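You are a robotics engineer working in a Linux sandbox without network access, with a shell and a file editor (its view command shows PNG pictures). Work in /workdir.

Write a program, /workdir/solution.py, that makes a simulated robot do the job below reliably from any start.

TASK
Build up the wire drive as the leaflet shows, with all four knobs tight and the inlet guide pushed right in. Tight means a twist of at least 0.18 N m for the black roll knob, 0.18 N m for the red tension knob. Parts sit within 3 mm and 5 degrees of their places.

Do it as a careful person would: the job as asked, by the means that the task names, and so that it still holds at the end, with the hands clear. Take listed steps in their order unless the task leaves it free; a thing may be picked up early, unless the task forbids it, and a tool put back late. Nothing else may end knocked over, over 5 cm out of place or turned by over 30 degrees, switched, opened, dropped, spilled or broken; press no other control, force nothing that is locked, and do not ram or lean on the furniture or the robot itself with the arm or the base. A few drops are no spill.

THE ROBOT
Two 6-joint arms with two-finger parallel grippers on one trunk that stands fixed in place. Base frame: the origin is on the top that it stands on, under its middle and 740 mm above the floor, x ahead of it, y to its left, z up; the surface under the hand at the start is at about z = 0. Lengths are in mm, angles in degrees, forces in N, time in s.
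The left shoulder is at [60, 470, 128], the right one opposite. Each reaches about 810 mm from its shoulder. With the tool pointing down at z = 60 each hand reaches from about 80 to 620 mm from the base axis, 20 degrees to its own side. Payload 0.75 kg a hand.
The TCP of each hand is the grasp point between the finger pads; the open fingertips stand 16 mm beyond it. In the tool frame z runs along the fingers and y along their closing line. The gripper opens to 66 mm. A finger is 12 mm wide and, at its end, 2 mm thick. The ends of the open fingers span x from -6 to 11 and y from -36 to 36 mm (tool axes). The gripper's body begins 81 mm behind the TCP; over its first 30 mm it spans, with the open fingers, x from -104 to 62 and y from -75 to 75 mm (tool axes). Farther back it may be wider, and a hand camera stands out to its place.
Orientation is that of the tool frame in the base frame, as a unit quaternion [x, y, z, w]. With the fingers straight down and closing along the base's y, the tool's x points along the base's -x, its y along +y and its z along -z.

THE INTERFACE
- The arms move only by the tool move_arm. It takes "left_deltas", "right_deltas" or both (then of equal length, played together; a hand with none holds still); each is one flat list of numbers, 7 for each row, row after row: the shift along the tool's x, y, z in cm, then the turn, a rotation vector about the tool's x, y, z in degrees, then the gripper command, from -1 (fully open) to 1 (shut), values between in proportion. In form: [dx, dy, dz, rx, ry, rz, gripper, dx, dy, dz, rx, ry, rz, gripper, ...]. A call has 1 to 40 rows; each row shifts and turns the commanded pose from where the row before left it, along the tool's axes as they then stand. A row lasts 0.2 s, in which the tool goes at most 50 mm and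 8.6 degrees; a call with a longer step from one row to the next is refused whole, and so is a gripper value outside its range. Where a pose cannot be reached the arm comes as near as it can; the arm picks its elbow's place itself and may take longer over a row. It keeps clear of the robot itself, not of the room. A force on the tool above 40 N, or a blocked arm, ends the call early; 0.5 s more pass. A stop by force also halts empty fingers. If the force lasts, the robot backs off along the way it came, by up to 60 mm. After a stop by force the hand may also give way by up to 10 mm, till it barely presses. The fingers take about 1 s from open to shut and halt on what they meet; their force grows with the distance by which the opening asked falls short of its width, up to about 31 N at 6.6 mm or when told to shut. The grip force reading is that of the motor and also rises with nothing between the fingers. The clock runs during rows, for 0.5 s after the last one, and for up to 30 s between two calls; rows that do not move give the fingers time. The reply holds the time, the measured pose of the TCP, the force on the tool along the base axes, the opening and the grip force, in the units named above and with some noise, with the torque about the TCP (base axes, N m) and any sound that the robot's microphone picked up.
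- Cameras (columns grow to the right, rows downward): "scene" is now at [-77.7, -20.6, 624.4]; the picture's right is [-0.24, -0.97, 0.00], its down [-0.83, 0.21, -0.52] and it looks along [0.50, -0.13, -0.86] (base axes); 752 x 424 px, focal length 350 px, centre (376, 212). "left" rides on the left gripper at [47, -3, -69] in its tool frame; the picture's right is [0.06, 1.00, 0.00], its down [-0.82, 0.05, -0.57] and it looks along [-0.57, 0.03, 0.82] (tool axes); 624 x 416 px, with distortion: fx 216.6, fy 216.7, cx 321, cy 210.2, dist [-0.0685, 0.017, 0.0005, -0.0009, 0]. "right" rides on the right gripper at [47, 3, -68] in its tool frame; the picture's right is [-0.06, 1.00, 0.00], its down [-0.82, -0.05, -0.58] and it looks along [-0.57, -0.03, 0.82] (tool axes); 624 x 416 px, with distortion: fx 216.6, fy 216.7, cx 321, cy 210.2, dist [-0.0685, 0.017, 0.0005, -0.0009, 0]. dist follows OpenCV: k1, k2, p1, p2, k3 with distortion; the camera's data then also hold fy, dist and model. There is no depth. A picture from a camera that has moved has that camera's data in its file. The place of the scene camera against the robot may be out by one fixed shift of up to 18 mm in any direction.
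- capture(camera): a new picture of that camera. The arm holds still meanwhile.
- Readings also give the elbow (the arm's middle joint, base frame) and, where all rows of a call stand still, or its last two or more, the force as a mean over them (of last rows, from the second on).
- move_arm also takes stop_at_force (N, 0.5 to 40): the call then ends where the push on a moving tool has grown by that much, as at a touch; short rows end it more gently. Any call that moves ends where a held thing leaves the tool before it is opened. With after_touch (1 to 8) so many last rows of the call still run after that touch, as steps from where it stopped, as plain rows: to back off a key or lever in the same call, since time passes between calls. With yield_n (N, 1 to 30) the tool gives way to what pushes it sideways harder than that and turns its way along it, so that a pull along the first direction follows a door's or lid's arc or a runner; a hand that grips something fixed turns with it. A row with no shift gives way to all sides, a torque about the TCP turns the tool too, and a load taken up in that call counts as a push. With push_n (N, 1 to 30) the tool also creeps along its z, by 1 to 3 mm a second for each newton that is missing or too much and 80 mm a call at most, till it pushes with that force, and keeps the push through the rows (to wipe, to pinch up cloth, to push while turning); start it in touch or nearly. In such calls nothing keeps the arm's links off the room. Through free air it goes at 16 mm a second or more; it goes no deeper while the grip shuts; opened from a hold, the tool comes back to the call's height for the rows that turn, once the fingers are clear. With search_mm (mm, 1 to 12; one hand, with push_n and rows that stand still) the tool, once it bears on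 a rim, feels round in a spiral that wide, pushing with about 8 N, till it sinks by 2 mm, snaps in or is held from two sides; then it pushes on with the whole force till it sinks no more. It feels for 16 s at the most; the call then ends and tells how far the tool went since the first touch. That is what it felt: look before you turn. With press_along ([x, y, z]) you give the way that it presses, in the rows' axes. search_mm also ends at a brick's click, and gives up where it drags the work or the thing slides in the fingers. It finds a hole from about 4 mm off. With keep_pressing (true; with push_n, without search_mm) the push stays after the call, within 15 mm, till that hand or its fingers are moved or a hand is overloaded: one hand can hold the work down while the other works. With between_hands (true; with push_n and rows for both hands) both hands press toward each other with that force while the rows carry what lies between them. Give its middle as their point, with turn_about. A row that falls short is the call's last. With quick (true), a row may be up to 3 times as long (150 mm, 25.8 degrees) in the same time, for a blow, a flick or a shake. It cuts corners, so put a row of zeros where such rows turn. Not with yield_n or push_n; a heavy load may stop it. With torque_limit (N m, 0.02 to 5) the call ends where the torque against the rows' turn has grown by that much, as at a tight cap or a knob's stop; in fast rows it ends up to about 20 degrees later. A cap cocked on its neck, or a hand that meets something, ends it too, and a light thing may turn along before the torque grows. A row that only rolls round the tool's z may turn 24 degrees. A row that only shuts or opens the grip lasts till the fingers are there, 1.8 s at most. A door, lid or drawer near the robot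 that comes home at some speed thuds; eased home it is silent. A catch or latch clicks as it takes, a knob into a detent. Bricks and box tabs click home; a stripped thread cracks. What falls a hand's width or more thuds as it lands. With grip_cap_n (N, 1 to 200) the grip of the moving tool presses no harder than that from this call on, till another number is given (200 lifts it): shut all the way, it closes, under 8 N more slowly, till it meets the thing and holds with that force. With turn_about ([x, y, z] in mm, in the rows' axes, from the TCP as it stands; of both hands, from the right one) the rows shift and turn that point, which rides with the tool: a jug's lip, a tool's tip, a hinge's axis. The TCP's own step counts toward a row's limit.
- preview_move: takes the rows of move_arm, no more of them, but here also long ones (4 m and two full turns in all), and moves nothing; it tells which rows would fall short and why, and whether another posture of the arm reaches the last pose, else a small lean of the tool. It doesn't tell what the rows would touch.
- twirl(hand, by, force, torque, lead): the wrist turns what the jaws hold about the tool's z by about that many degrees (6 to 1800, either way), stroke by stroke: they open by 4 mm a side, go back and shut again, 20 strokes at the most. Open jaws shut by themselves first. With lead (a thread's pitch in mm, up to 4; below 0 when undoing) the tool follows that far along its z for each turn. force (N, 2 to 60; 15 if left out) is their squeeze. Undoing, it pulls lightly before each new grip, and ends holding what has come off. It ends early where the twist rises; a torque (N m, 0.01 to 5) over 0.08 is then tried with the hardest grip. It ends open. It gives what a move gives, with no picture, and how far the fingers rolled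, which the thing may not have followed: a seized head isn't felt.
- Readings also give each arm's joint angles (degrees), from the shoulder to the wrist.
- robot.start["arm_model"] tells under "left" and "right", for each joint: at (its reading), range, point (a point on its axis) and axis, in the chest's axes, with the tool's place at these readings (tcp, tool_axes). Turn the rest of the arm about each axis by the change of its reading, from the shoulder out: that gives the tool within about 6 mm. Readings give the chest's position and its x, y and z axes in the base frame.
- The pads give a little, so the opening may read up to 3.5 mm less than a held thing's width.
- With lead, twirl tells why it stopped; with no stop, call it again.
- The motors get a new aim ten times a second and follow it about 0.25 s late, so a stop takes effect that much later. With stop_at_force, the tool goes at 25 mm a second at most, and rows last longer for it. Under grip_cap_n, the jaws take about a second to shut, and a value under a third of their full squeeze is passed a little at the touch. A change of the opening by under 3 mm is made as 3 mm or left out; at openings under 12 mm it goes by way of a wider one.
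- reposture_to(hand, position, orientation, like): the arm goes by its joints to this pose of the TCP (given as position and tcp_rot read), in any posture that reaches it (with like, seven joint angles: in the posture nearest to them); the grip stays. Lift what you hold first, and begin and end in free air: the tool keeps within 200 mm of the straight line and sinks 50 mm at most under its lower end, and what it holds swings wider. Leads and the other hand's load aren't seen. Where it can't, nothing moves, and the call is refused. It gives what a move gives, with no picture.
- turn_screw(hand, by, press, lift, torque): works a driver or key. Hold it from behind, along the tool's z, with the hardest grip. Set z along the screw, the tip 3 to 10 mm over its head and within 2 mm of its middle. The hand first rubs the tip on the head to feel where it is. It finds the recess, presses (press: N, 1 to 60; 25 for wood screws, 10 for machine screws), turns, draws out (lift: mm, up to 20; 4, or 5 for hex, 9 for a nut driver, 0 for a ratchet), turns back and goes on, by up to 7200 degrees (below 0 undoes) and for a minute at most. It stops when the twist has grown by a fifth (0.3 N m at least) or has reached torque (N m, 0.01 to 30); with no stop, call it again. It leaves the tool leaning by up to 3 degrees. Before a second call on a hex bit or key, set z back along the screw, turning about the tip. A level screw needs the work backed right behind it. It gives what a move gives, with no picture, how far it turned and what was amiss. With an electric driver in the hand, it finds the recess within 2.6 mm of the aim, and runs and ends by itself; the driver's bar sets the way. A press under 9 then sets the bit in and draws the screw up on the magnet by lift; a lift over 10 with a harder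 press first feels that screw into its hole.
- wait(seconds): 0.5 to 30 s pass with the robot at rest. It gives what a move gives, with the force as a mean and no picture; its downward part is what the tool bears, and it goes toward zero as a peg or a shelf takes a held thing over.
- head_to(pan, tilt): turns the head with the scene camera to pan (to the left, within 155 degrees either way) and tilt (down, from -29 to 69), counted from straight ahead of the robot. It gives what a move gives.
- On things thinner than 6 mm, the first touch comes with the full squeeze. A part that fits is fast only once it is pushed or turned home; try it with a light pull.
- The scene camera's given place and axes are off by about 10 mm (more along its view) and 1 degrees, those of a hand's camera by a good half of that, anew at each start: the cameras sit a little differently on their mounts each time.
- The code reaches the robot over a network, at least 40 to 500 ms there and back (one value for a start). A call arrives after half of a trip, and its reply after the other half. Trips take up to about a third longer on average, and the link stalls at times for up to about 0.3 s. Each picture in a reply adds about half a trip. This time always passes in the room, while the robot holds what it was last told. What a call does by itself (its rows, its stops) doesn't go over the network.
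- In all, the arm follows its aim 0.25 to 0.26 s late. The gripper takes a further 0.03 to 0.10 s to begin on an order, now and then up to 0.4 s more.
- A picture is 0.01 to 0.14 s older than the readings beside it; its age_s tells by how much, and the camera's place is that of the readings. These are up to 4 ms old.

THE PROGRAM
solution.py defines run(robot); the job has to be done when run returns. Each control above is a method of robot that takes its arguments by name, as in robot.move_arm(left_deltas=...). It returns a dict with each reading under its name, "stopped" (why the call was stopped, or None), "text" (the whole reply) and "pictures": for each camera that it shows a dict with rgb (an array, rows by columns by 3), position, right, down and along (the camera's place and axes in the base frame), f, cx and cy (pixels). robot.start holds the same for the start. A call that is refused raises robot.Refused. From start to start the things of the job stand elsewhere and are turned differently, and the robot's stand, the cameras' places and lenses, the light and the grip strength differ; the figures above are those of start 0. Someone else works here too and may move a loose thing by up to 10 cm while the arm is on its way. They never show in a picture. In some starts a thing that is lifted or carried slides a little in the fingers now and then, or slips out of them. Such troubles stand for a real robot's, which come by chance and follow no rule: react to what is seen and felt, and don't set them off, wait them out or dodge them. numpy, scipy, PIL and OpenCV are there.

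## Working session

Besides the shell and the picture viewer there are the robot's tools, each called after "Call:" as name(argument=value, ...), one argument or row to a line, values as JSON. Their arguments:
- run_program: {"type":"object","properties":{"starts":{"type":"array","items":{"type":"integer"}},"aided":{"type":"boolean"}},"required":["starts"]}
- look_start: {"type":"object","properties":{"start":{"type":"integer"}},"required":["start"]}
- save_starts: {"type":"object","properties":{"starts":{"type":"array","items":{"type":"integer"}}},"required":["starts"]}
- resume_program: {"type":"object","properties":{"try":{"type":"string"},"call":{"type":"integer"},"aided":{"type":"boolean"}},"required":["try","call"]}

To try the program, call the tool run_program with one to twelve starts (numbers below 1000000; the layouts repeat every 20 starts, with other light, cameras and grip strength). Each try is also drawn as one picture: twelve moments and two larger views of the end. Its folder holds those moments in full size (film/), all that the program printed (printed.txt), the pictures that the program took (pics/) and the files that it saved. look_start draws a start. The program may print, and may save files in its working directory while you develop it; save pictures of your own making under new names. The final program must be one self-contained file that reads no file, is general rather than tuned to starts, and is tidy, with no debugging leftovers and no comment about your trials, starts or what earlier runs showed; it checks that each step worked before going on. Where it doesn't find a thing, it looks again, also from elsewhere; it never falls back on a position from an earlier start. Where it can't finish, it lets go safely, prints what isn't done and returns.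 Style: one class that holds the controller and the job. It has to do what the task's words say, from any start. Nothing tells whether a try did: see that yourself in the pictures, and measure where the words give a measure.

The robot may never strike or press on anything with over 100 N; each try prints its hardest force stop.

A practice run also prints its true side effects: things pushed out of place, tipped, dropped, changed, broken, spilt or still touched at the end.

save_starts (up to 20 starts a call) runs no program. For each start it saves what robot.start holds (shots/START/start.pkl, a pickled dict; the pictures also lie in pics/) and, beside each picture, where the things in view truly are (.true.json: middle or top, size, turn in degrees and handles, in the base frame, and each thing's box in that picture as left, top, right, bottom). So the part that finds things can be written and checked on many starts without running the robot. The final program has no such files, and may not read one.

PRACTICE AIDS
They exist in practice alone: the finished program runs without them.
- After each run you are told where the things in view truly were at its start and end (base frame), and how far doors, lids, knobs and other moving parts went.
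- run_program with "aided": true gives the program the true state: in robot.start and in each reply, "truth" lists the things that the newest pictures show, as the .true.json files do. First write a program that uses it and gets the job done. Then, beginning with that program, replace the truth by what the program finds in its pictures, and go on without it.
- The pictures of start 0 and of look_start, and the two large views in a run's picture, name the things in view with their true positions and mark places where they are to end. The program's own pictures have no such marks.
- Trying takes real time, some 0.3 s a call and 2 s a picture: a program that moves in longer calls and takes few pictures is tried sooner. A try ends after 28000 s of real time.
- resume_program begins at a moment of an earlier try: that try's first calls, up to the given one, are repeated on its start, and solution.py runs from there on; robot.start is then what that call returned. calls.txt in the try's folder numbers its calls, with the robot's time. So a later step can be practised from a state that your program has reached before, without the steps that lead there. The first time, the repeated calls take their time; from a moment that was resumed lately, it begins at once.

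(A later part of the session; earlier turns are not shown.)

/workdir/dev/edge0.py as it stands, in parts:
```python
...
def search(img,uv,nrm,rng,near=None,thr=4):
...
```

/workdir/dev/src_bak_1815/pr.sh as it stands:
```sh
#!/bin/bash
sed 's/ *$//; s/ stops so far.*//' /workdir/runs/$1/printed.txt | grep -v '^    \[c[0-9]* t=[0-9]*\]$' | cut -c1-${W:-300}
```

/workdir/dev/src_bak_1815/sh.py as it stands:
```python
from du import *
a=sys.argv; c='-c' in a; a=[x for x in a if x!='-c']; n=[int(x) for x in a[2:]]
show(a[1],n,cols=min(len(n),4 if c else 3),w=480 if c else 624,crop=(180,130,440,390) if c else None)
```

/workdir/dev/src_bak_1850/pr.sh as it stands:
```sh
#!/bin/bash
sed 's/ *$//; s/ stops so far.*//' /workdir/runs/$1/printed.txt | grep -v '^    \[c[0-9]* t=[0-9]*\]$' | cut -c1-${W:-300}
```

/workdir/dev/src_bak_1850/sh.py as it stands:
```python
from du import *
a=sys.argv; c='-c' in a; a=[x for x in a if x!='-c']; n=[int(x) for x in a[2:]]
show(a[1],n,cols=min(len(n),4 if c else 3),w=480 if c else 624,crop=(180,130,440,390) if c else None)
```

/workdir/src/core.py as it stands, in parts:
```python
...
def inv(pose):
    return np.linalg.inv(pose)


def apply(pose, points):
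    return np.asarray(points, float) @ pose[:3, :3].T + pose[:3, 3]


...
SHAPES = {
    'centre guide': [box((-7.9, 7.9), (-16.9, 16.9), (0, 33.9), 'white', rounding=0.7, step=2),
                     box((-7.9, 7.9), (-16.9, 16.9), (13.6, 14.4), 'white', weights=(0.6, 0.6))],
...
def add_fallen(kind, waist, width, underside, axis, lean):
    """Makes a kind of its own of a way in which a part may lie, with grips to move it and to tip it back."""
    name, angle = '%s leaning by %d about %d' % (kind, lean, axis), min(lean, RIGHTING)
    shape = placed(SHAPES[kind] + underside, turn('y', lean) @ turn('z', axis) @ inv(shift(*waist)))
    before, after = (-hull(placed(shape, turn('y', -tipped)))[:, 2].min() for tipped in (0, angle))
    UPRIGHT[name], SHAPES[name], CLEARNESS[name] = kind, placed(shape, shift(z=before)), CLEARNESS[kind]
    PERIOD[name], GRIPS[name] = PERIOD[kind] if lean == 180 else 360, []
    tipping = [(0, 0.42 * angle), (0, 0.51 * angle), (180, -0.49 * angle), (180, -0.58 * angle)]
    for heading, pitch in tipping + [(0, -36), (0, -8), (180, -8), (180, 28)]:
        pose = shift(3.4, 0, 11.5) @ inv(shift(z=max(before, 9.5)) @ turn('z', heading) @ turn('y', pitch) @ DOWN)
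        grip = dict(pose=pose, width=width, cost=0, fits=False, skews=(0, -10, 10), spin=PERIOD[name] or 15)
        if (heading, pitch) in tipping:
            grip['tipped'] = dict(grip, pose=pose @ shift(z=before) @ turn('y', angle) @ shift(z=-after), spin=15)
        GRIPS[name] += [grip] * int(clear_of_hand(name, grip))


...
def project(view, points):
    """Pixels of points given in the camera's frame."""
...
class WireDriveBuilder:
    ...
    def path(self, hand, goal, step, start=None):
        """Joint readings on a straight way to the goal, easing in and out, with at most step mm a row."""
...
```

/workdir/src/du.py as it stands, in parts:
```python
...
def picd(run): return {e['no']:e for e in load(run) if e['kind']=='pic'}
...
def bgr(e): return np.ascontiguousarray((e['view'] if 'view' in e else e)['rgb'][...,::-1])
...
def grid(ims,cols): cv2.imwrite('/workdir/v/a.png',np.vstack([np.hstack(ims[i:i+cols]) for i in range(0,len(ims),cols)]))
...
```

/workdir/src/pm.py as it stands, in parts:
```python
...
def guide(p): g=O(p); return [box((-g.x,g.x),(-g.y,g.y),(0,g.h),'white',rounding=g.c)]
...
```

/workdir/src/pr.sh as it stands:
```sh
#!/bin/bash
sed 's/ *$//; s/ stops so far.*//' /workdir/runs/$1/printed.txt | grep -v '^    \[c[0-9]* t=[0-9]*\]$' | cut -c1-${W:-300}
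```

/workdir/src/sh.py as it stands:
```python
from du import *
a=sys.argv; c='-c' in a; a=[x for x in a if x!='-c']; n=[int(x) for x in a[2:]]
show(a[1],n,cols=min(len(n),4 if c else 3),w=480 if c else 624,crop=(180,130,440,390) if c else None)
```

View /workdir/v/a.png

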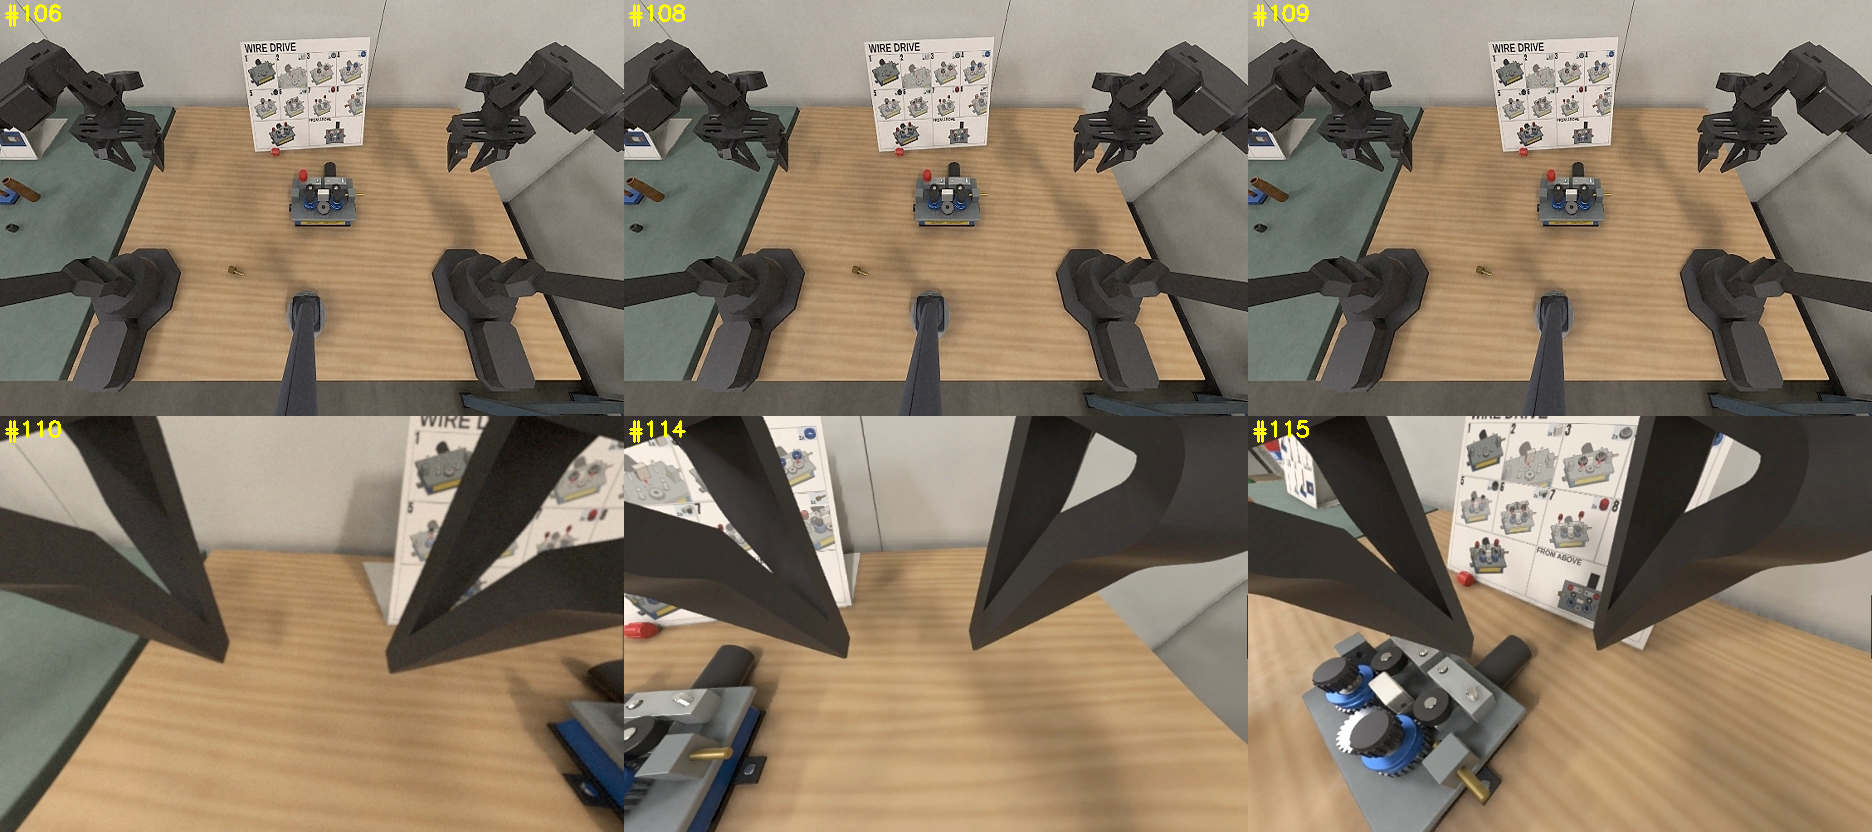

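```bash
cd /workdir/src; W=170 ./pr.sh 035_start167 | grep -E "loose|plan|INJ" | sed 's/centre guide/G/; s/leaning by//; s/array//' | head -70; python sh.py 035_start167 -c 23 24 27 30 34 36 42 48 58 60 63 69 73 74 76 79
```

```text
  #22 plan right G cost 2.4 fit tilt 15 [295.21  89.09  33.32] [ 341.51 -102.34   82.66]
  #23 loose [('G', ([305.58,  91.36,   0.03]), 37, 0.67)]
  #26 loose [('G  180 about 0', ([257.  ,  97.21,  -0.52]), 45, 0.92)]
  #26 plan left G  180 about 0 cost 0.0 STAGE tilt 27 [252.76  92.45  25.05] [260.    45.77  21.75]
  #27 loose [('G  180 about 0', ([263.77, 100.97,   0.08]), 44, 0.77)]
  #29 plan left G  90 about 0 cost 0.0 STAGE tilt 33 [261.15  45.74  17.63] [221.53   7.34  29.12]
  #30 loose [('G  90 about 0', ([261.36,  37.28,   0.91]), 92, 0.82)]
  #33 plan left G  180 about 0 cost 0.0 STAGE tilt 40 [215.1    8.72  23.7 ] [263.14  43.14  22.38]
  #34 loose [('G  180 about 0', ([223.19,  -1.11,  -0.62]), 90, 0.77)]
INJECTED G  180 about 0 [-101.  120.   96.] tilt 38 c162
  #35 plan left G  90 about 0 cost 5.0 STAGE tilt 10 [232.82 -32.93  21.58] [199.83  39.83  21.36]
  #36 loose [('G  90 about 0', ([236.75, -31.4 ,  -0.59]), -77, 0.71)]
  #36 plan left feed roll cost 19.8 STAGE tilt 12 [174.5  -62.97  19.99] [219.9  140.    20.39]
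  #37 loose [('feed roll', ([173.05, -62.27,  -1.13]), 0, 0.6)]
  #39 loose [('feed roll', ([218.66, 139.26,  -0.82]), 0, 0.73)]
  #40 plan left G  90 about 0 cost 6.0 STAGE tilt 9 [232.79 -32.9   21.71] [199.83  39.83  21.36]
  #41 loose [('G  90 about 0', ([236.78, -31.35,  -0.37]), 14, 0.59)]
  #41 plan right G  90 about 0 cost 9.2 STAGE tilt 9 [238.07 -31.26  21.02] [180.   -16.71  21.36]
  #42 loose [('G  90 about 0', ([235.69, -33.4 ,  -0.1 ]), -76, 0.78)]
  #42 plan right red knob cost 21.5 STAGE tilt 0 [ 174.81 -144.67   25.43] [ 160.  -180.    25.5]
  #43 loose [('red knob', ([ 178.62, -143.12,    0.05]), 0, 0.76)]
  #45 loose [('red knob', ([ 159.97, -179.94,    0.13]), -1, 0.71)]
  #45 no plan
  #46 plan left G  90 about 0 cost 11.0 STAGE tilt 35 [229.23 -30.34  20.8 ] [160.    22.48  20.8 ]
  #47 loose [('G  90 about 0', ([236.21, -31.18,   0.59]), -76, 0.57)]
  #47 no plan
  #56 no plan
  #57 plan left G  90 about 0 cost 7.3 STAGE tilt 7 [229.37 -33.64  21.59] [242.33  62.33  21.36]
  #58 loose [('G  90 about 0', ([235.97, -31.25,  -1.  ]), 103, 0.44)]
  #59 plan left G  90 about 0 cost 8.4 STAGE tilt 7 [229.3  -33.79  21.62] [242.33  62.33  21.36]
  #60 loose [('G  90 about 0', ([236.13, -31.22,  -0.88]), -167, 0.54)]
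INJECTED G  90 about 0 [-101.   71.   40.] tilt 8 c307
  #62 plan left G  90 about 0 cost 8.3 STAGE tilt 9 [230.15 -34.28  21.64] [199.83  39.83  21.36]
  #63 loose [('G  90 about 0', ([233.63, -32.52,  -0.36]), 179, 0.7)]
INJECTED G  90 about 0 [-108.   80.   43.] tilt 7 c334
  #64 plan right G  90 about 0 cost 0.0 STAGE tilt 43 [215.7  -12.79  20.36] [ 201.53 -108.46   25.27]
  #65 loose [('G  90 about 0', ([222.84,  -8.58,   0.07]), -119, 0.56)]
  #68 plan right G  90 about 90 cost 5.0 STAGE tilt 8 [ 198.59 -115.67   28.8 ] [220.     3.29  28.76]
  #69 loose [('G', ([ 200.98, -114.5 ,   -0.03]), 90, 0.9)]
  #69 plan right G cost 0.5 fit tilt 0 [ 201.   -111.1    33.47] [ 337.36 -102.33   82.81]
  #70 loose [('G', ([ 201.05, -115.23,   -0.22]), 90, 0.71)]
INJECTED G [-120.   -9.  136.] tilt 0 c388
  #72 plan right G  180 about 0 cost 0.0 STAGE tilt 38 [ 216.35 -125.33   23.9 ] [217.78 -63.85  22.38]
  #73 loose [('G  180 about 0', ([ 222.28, -109.88,   -1.08]), 80, 0.74)]
  #73 plan right G  180 about 0 cost 2.2 STAGE tilt 45 [ 221.12 -117.75   26.18] [ 197.42 -109.63   17.9 ]
  #74 loose []
  #75 plan right G  180 about 0 cost 1.0 STAGE tilt 38 [ 216.4  -125.34   23.87] [217.78 -63.85  22.38]
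  #76 loose [('G  180 about 0', ([ 222.24, -110.69,   -1.22]), 80, 0.78)]
  #76 plan right G  180 about 0 cost 2.8 STAGE tilt 44 [ 221.12 -117.79   26.24] [ 197.42 -109.63   17.9 ]
  #77 loose []
  #78 plan right G  90 about 90 cost 5.0 STAGE tilt 8 [ 216.18 -115.18   28.65] [220.     3.29  28.76]
  #79 loose [('G  90 about 90', ([ 217.53, -113.33,   -0.12]), -9, 0.56)]
  #79 plan right G  90 about 90 cost 6.8 STAGE tilt 5 [ 220.74 -114.44   28.49] [220.     3.29  28.76]
  #80 loose [('G', ([ 221.46, -114.18,   -0.13]), 81, 0.77)]
  #80 plan right G cost 2.5 fit tilt 15 [ 214.01 -112.95   33.22] [333.98 -94.77  82.66]
  #81 loose [('G  180 about 0', ([ 222.09, -114.95,   -0.11]), 81, 0.74)]
  #81 plan right G  180 about 0 cost 4.8 STAGE tilt 39 [ 220.05 -124.4    23.58] [217.78 -63.85  22.38]
  #82 loose [('G  180 about 0', ([ 222.18, -110.53,   -0.57]), 80, 0.72)]
  #82 plan right G  180 about 0 cost 5.7 STAGE tilt 44 [ 221.03 -117.85   26.83] [ 197.42 -109.63   17.9 ]
  #83 loose []
  #84 plan right G  180 about 0 cost 6.0 STAGE tilt 6 [ 218.26 -113.57   28.7 ] [180.   -18.23  28.76]
  #85 loose [('G', ([ 221.5 , -114.62,   -0.39]), 81, 0.68)]
  #85 plan right G cost 3.0 fit tilt 0 [ 220.95 -117.97   33.11] [ 330.56 -102.32   82.81]
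  #86 loose [('G', ([ 221.74, -114.31,   -0.57]), 81, 0.78)]
INJECTED G [-112.  -16.  136.] tilt 1 c492
  #88 plan right G  90 about 0 cost 6.0 STAGE tilt 9 [220.61 -95.37  21.5 ] [180.   -16.71  21.36]
  #89 loose [('G  90 about 0', ([223.13, -94.84,   0.1 ]), -3, 0.8)]
  #91 loose [('G  90 about 0', ([179.65, -17.74,   0.2 ]), 180, 0.75)]
  #91 plan right G  90 about 0 cost 5.0 STAGE tilt 6 [177.29 -17.91  21.5 ] [180.   -16.71  21.36]
  #92 loose [('G  90 about 0', ([179.52, -17.84,  -0.16]), 180, 0.77)]
```

View /workdir/v/a.png

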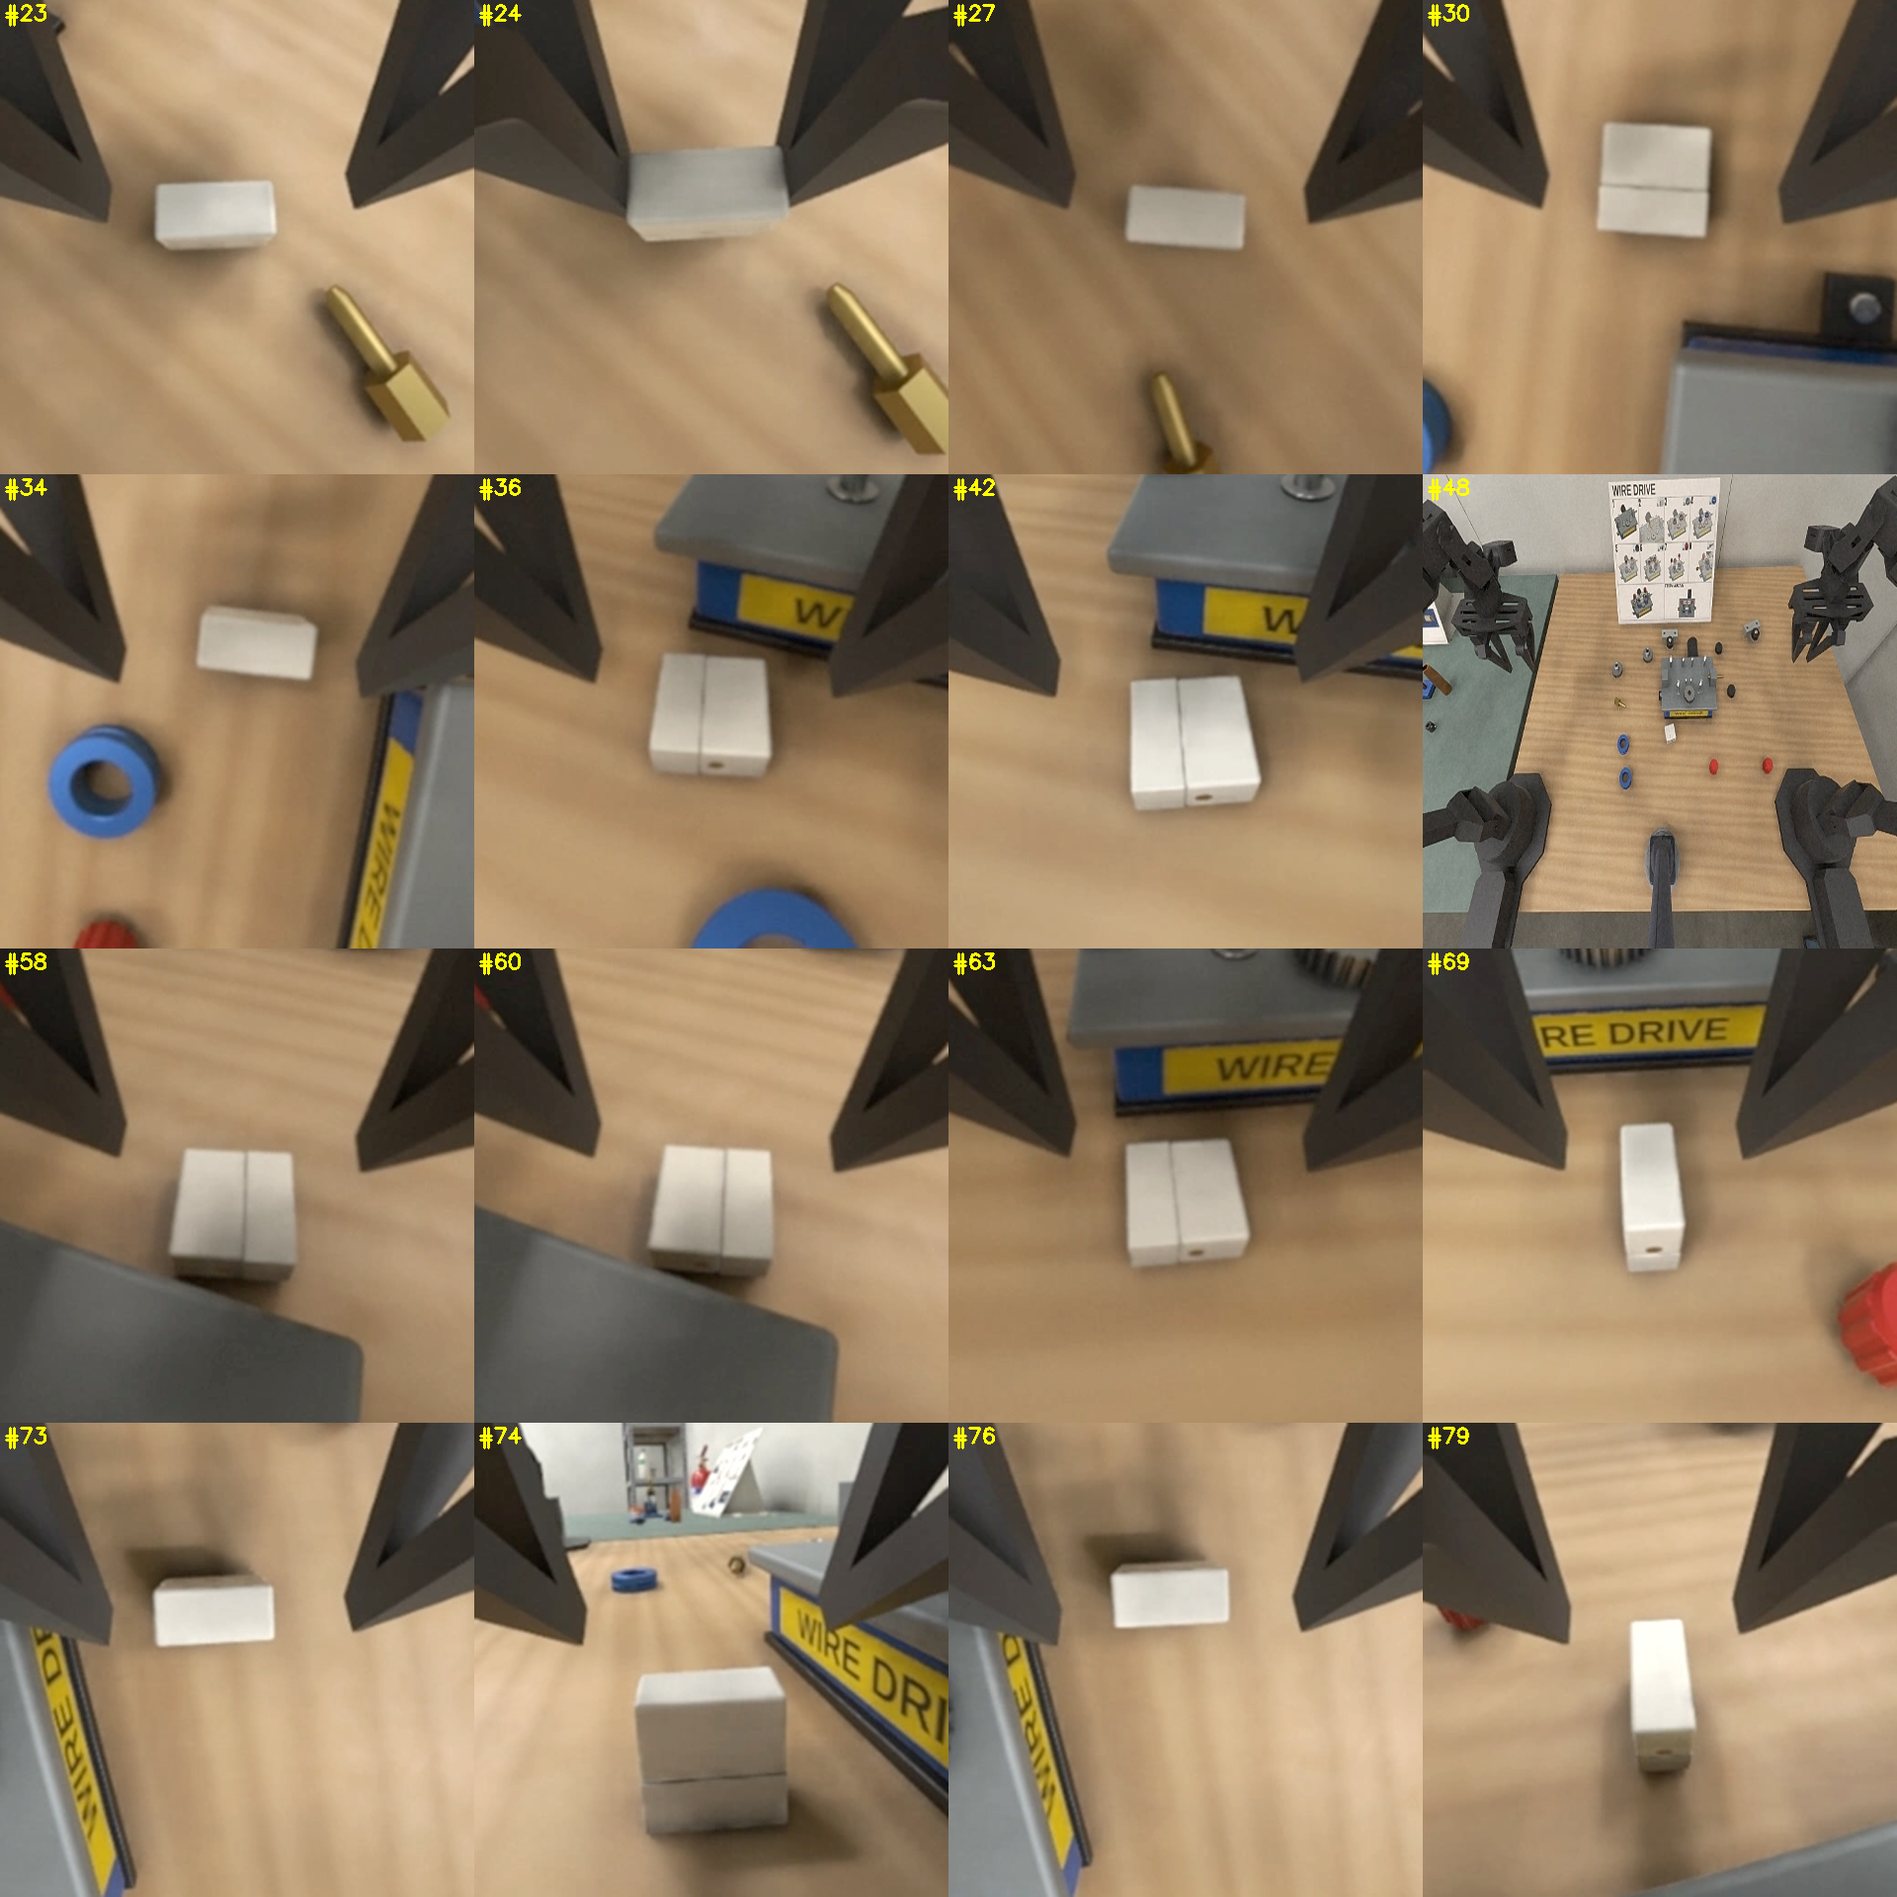

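```bash
cd /workdir/src; W=170 ./pr.sh 035_start167 | sed -n '4,14p'; W=170 ./pr.sh 034_start180 | sed -n '4,32p';  W=170 ./pr.sh 035_start165 | grep -E "loose|plan|INJ" | sed 's/centre guide/G/; s/leaning by//; s/array//' | head -70; python sh.py 035_start165 -c 30 31 32 34 35 37 46 48 50 53 54 56 59 60 61 62
```

```text
  #22 survey set() [('pressur', 529.0, -407.0, 0.88), ('pressur', 502.0, -37.0, 0.81), ('centre ', 301.0, 94.0, 0.88), ('gear', 401.0, 185.0, 0.85), ('gear', 446.0, 58.0,
  #22 == STEP centre guide [ 0.  0. 50.] t=123
  #22 plan right centre guide cost 2.4 fit tilt 15 [295.21  89.09  33.32] [ 341.51 -102.34   82.66]
  #23 loose [('centre guide', array([305.58,  91.36,   0.03]), 37, 0.67)]
  #23 at grasp [ 0.21 -0.02  0.1  -0.22  0.   -0.04]
  #24 held centre guide share 1.00 [  0.47  -0.    -1.25   0.01 -17.83   0.01] w 32.9
centre guide: the part sits badly in the fingers
  #24 SETBACK
  #25 held centre guide share 1.00 [ 0.09 -0.01 -0.21 -0.02  0.19  0.11] w 32.9
  #25 set down [ 252.82   92.51    0.92  -21.03   -8.59 -134.28] [-0.4, -1.5, 2.9]
  #26 loose [('centre guide leaning by 180 about 0', array([257.  ,  97.21,  -0.52]), 45, 0.92)]
  #22 survey {'feed roll'} [('pressur', 447.0, -371.0, 0.8), ('pressur', 322.0, -274.0, 0.74), ('gear', 296.0, 126.0, 0.9), ('inlet g', 220.0, 175.0, 0.88), ('gear', 408.
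  #23 survey left 400 330 {'feed roll'} 12
  #24 survey left 430 120 {'feed roll'} 12
  #25 survey left 220 60 {'feed roll'} 12
  #26 survey left 130 200 {'feed roll'} 12
  #27 survey right 400 330 {'feed roll'} 12
  #28 survey right 430 120 set() 13
  #28 == STEP centre guide [ 0.  0. 50.] t=185
  #28 plan right centre guide cost 2.0 fit tilt 0 [189.81  54.43  33.55] [290.1  -99.78  82.45]
  #29 loose [('centre guide', array([189.95,  51.02,   0.29]), 96, 0.57)]
  #29 at grasp [ 0.05  0.01 -0.31 -0.21 -0.21  0.07]
  #30 held centre guide share 0.41 [ 0.59 -0.1   3.99  0.04 -7.8  -0.44] w 35.6
centre guide: it does not show how the part sits in the fingers
  #30 SETBACK
  #31 held centre guide share 0.28 [-1.13 -0.24  0.92  0.32 -2.38 -0.31] w 35.6
  #31 set down [199.53  61.     0.39  -0.08   0.09  -0.38] [0.8, 0.8, 6.8]
  #32 loose [('centre guide', array([199.2 ,  60.98,   0.48]), 14, 0.84)]
  #32 plan right centre guide cost 1.6 fit tilt 0 [202.49  61.82  33.98] [290.1  -99.78  82.45]
  #33 loose [('centre guide', array([199.39,  60.73,   0.36]), 15, 0.78)]
  #33 at grasp [ 0.84  0.23  0.66 -0.02  0.01 -0.09]
  #34 held centre guide share 0.75 [ 0.43  0.07 -0.69 -0.04 -0.04  0.12] w 32.7
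  #35 held centre guide share 0.87 [ 0.35  0.01 -0.35 -0.   -0.47 -0.03] w 32.7
  #35 drive right share 0.80 wide 0.80 [ 0.04 -0.01  0.08  0.13 -0.06  0.02]
  #36 held centre guide share 0.90 [ 0.17 -0.02 -0.34 -0.09 -0.12 -0.07] w 32.7
  #36 drive right share 0.79 wide 0.79 [ 0.01  0.02  0.03 -0.01 -0.01  0.  ]
  #36 lined [-0.36 -0.56 11.25 -0.33 -0.27  0.42] 0.7
    [c135 t=273] the right: [-1.3, 0.8, 0.2]
  #37 held centre guide share 0.98 [ 0.05 -0.05 -0.1  -0.01 -0.17  0.03] w 32.7
  #37 pressed [-0.74  0.54  1.77 -0.57 -2.2  -2.13] [8.4, -8.4, 11.4]
  #23 plan left G cost 1.2 fit tilt 0 [146.94 144.4   33.51] [330.99   0.87  83.3 ]
  #24 loose [('G', ([161.57, 144.18,  -0.35]), 107, 0.87)]
INJECTED G [-170.  142.   44.] tilt 0 c93
  #26 plan left G cost 2.1 fit tilt 0 [148.46 144.39  33.48] [330.99   0.87  83.3 ]
  #27 loose [('G', ([162.45, 144.14,  -0.34]), 106, 0.85)]
INJECTED G [-127.  106.  133.] tilt 0 c118
  #29 plan left G  90 about 0 cost 5.0 STAGE tilt 5 [165.31 172.52  21.78] [200.    79.76  21.36]
  #30 loose []
  #30 plan left G  90 about 0 cost 5.0 STAGE tilt 11 [205.41 120.54  20.94] [180.    59.76  21.36]
  #31 loose [('G  90 about 0', ([204.48, 119.51,  -0.48]), -168, 0.82)]
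  #33 loose [('G  90 about 0', ([179.91,  61.4 ,  -0.5 ]), 90, 0.87)]
  #33 plan left G  90 about 0 cost 0.0 STAGE tilt 40 [179.92  66.35  20.02] [204.51  91.14  25.27]
  #34 loose [('G  90 about 0', ([179.61,  60.11,  -0.32]), 90, 0.83)]
  #36 plan left G  180 about 0 cost 0.0 STAGE tilt 38 [204.09  92.33  23.79] [401.49 165.57  21.75]
  #37 loose [('G  180 about 0', ([201.34,  81.01,  -1.03]), 76, 0.89)]
INJECTED G  180 about 0 [-114.  101.  131.] tilt 38 c196
  #38 plan left G cost 0.9 fit tilt 0 [171.07  97.73  33.48] [337.79   0.94  83.3 ]
  #39 loose [('G', ([186.19,  99.49,  -0.28]), 62, 0.85)]
INJECTED G [-149.   98.   35.] tilt 0 c218
  #42 loose [('G', ([180.71,  96.94,  -0.55]), 0, 0.92)]
  #42 plan left G cost 0.9 fit tilt 0 [184.11  96.93  32.95] [337.79   0.94  83.3 ]
  #43 loose [('G', ([180.93,  97.31,  -0.35]), 0, 0.92)]
INJECTED G [-151.   97.  121.] tilt 0 c247
  #45 plan left G  180 about 0 cost 5.0 STAGE tilt 8 [164.13  97.29  28.79] [180.    38.23  28.76]
  #46 loose []
  #48 loose [('G', ([177.24,  39.56,  -0.56]), 89, 0.83)]
  #48 plan left G cost 2.4 fit tilt 12 [177.35  39.56  34.33] [334.39   1.01  84.68]
  #49 loose [('G  180 about 0', ([177.6 ,  40.91,  -0.95]), 89, 0.58)]
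  #49 plan left G  180 about 0 cost 0.2 STAGE tilt 37 [177.39  49.84  23.03] [218.85  44.29  22.38]
  #50 loose [('G  180 about 0', ([177.78,  38.52,  -1.38]), 89, 0.75)]
  #52 plan left G  90 about 0 cost 0.0 STAGE tilt 38 [216.95  41.66  19.87] [251.52 165.77  25.27]
  #53 loose [('G  90 about 0', ([218.41,  37.43,  -0.67]), 105, 0.79)]
  #55 plan left G  90 about 90 cost 0.8 STAGE tilt 37 [241.75 166.16  27.61] [228.58 127.05  26.8 ]
  #56 loose [('G  90 about 90', ([245.42, 163.31,   0.16]), 121, 0.76)]
  #56 no plan
  #57 plan left G cost 3.9 fit tilt 12 [234.31 168.81  34.81] [334.28   0.9   84.68]
  #58 loose [('G  180 about 0', ([239.91, 181.25,   0.74]), 32, 0.75)]
  #58 plan left G  180 about 0 cost 5.0 STAGE tilt 10 [241.53 180.63  29.51] [201.25 121.25  28.76]
  #59 loose [('G  180 about 0', ([239.2 , 180.05,   0.12]), 32, 0.66)]
  #61 loose [('G  180 about 0', ([199.63, 122.7 ,  -0.26]), 45, 0.73)]
  #61 no plan
  #67 no plan
  #68 no plan
```

View /workdir/v/a.png

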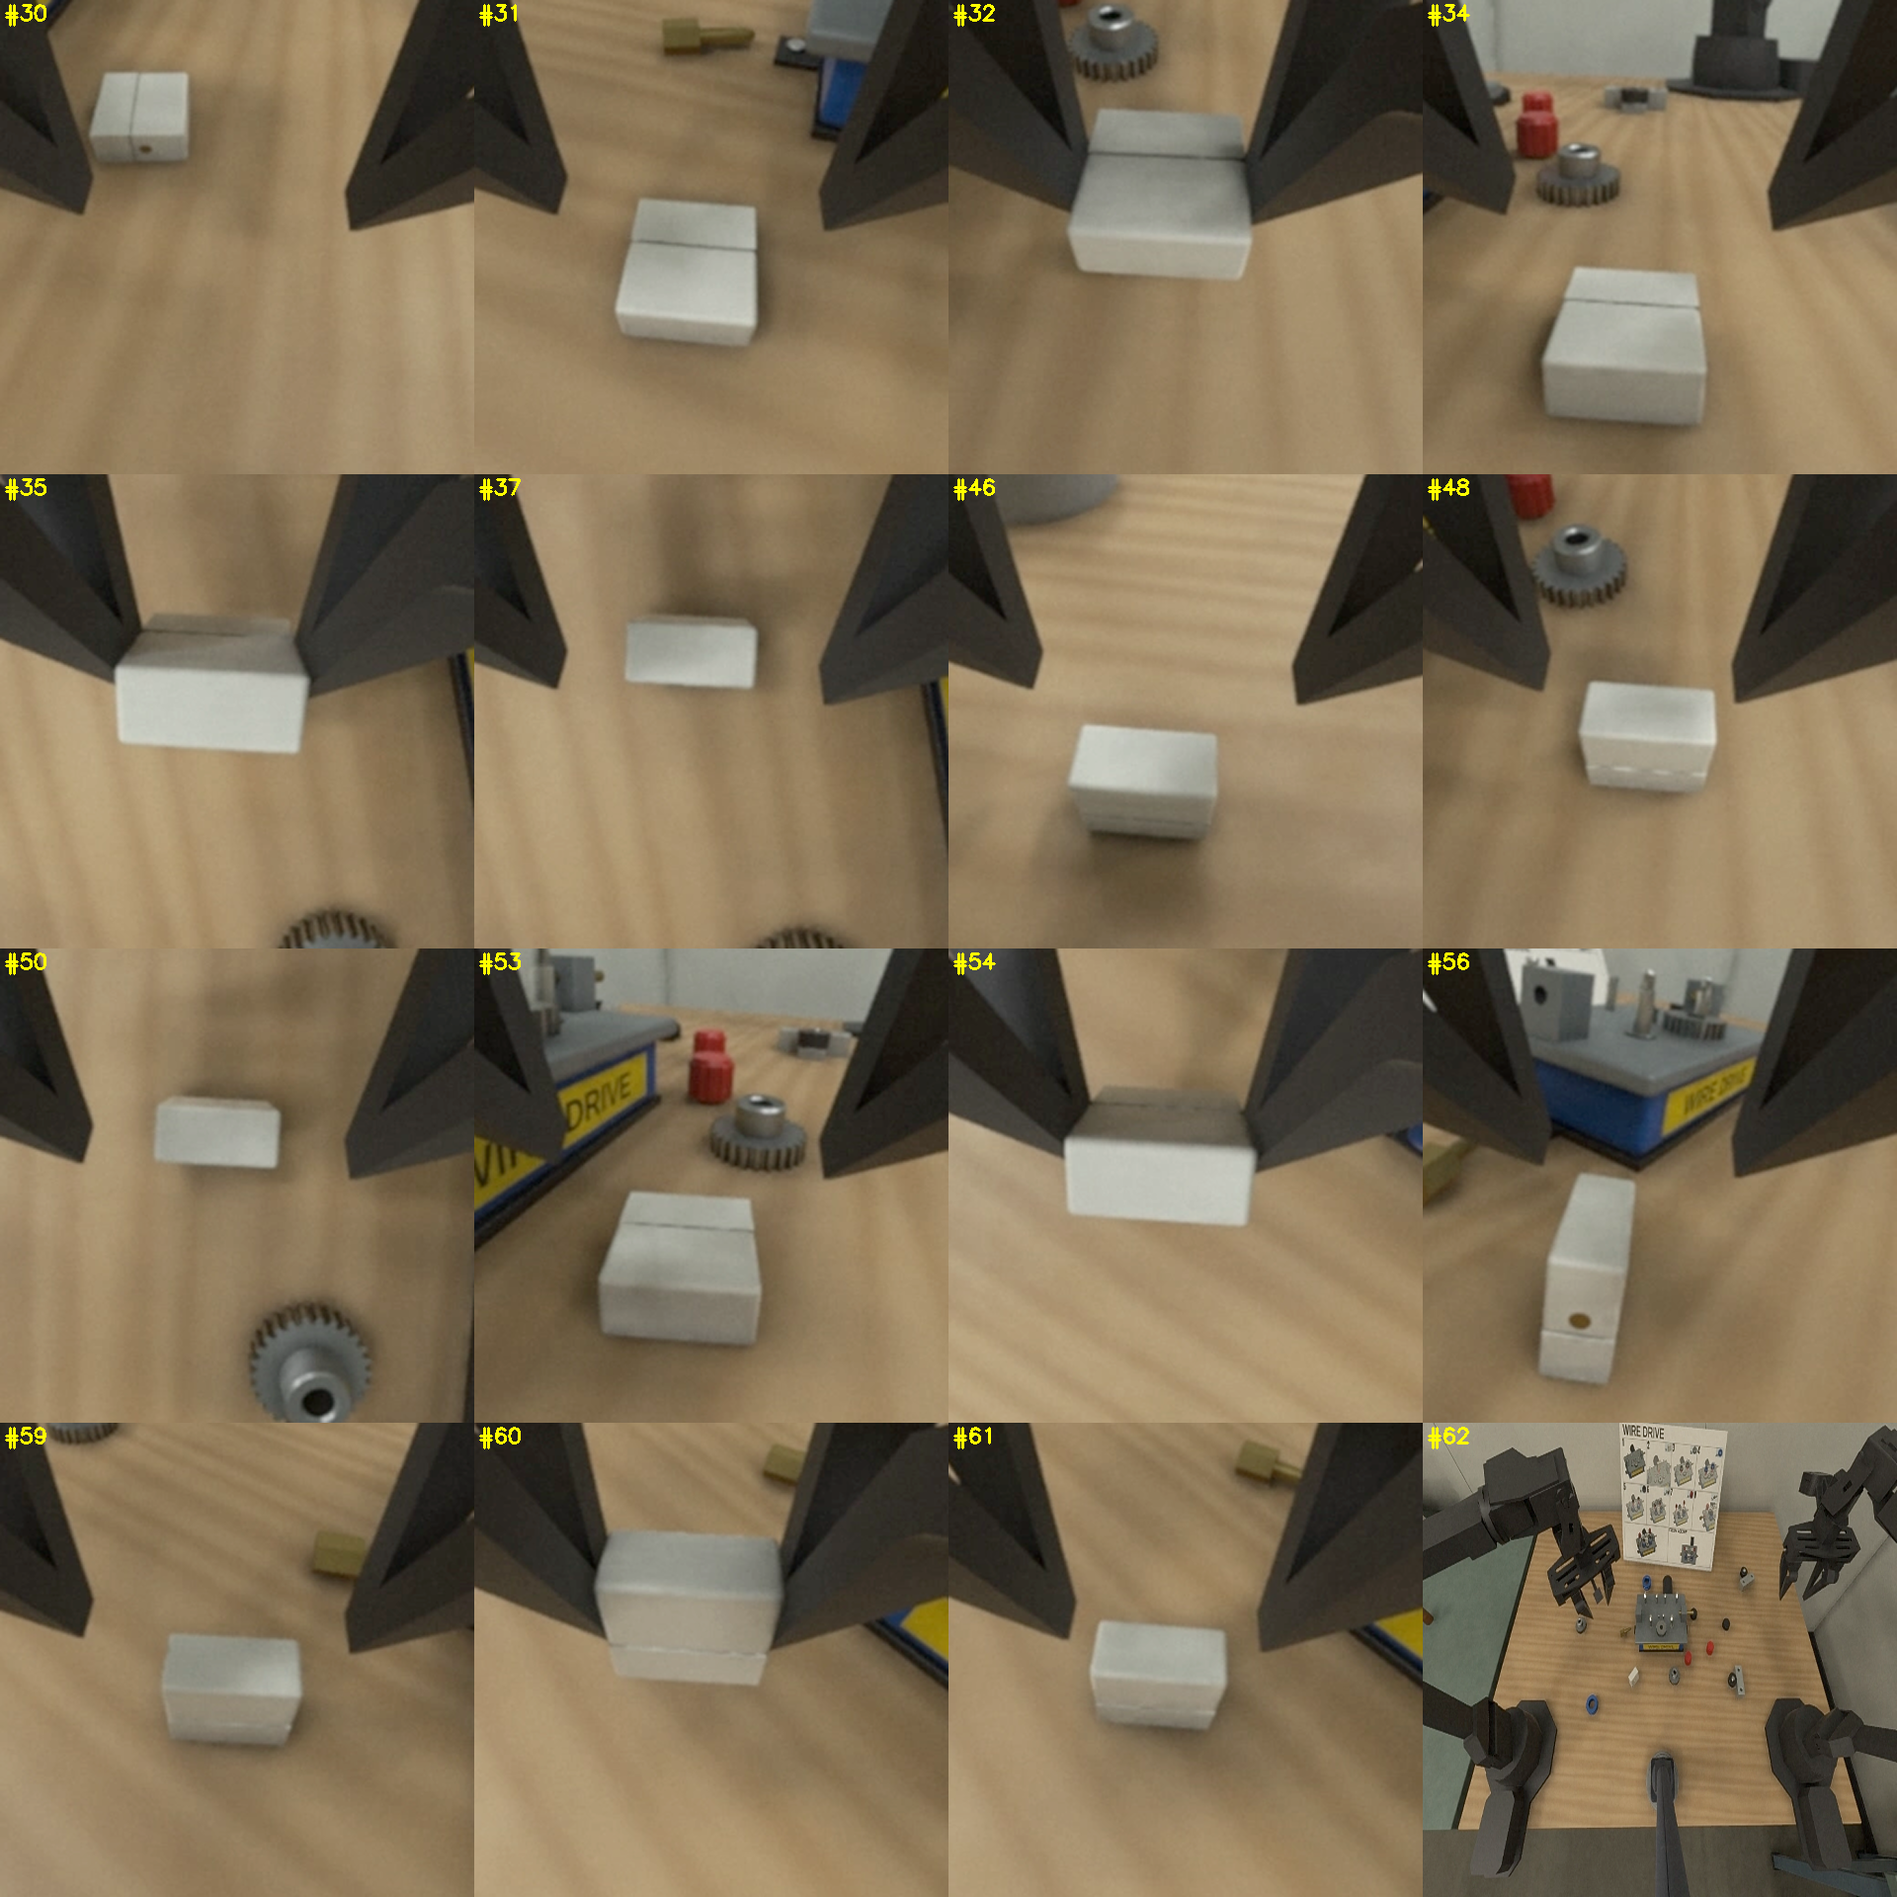

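```bash
cd /workdir/src; cat > /tmp/g.py <<'E'
import sys,re; sys.path.insert(0,'/workdir/src')
from du import *
ims=[]
for r in ['035_start160','035_start162','035_start168','035_start167','035_start164','035_start166','035_start170']:
    P=picd(r); k=None
    for l in open(f'/workdir/runs/{r}/printed.txt'):
        m=re.search(r"#(\d+) loose \[\('(centre guide[^']*)', array\(\[(.*?)\]\)",l)
        if m:
            e=P[int(m.group(1))]; v=e['view']; p=np.array(eval(m.group(3)))+[0,0,12]
            u=project(v,apply(inv(v['pose']),p)); im=cv2.getRectSubPix(bgr(e),(90,90),tuple(map(float,u)))[::-1,::-1]
            im=cv2.resize(im,(160,160),interpolation=cv2.INTER_CUBIC); cv2.putText(im,r[-3:]+'#'+m.group(1)+' '+m.group(2)[23:].replace('about',''),(2,12),0,.42,(0,255,255),1); ims.append(im)
while len(ims)%12: ims.append(ims[0]*0)
print(len(ims)); grid(ims,12)
E
python /tmp/g.py
```

```text
120
```

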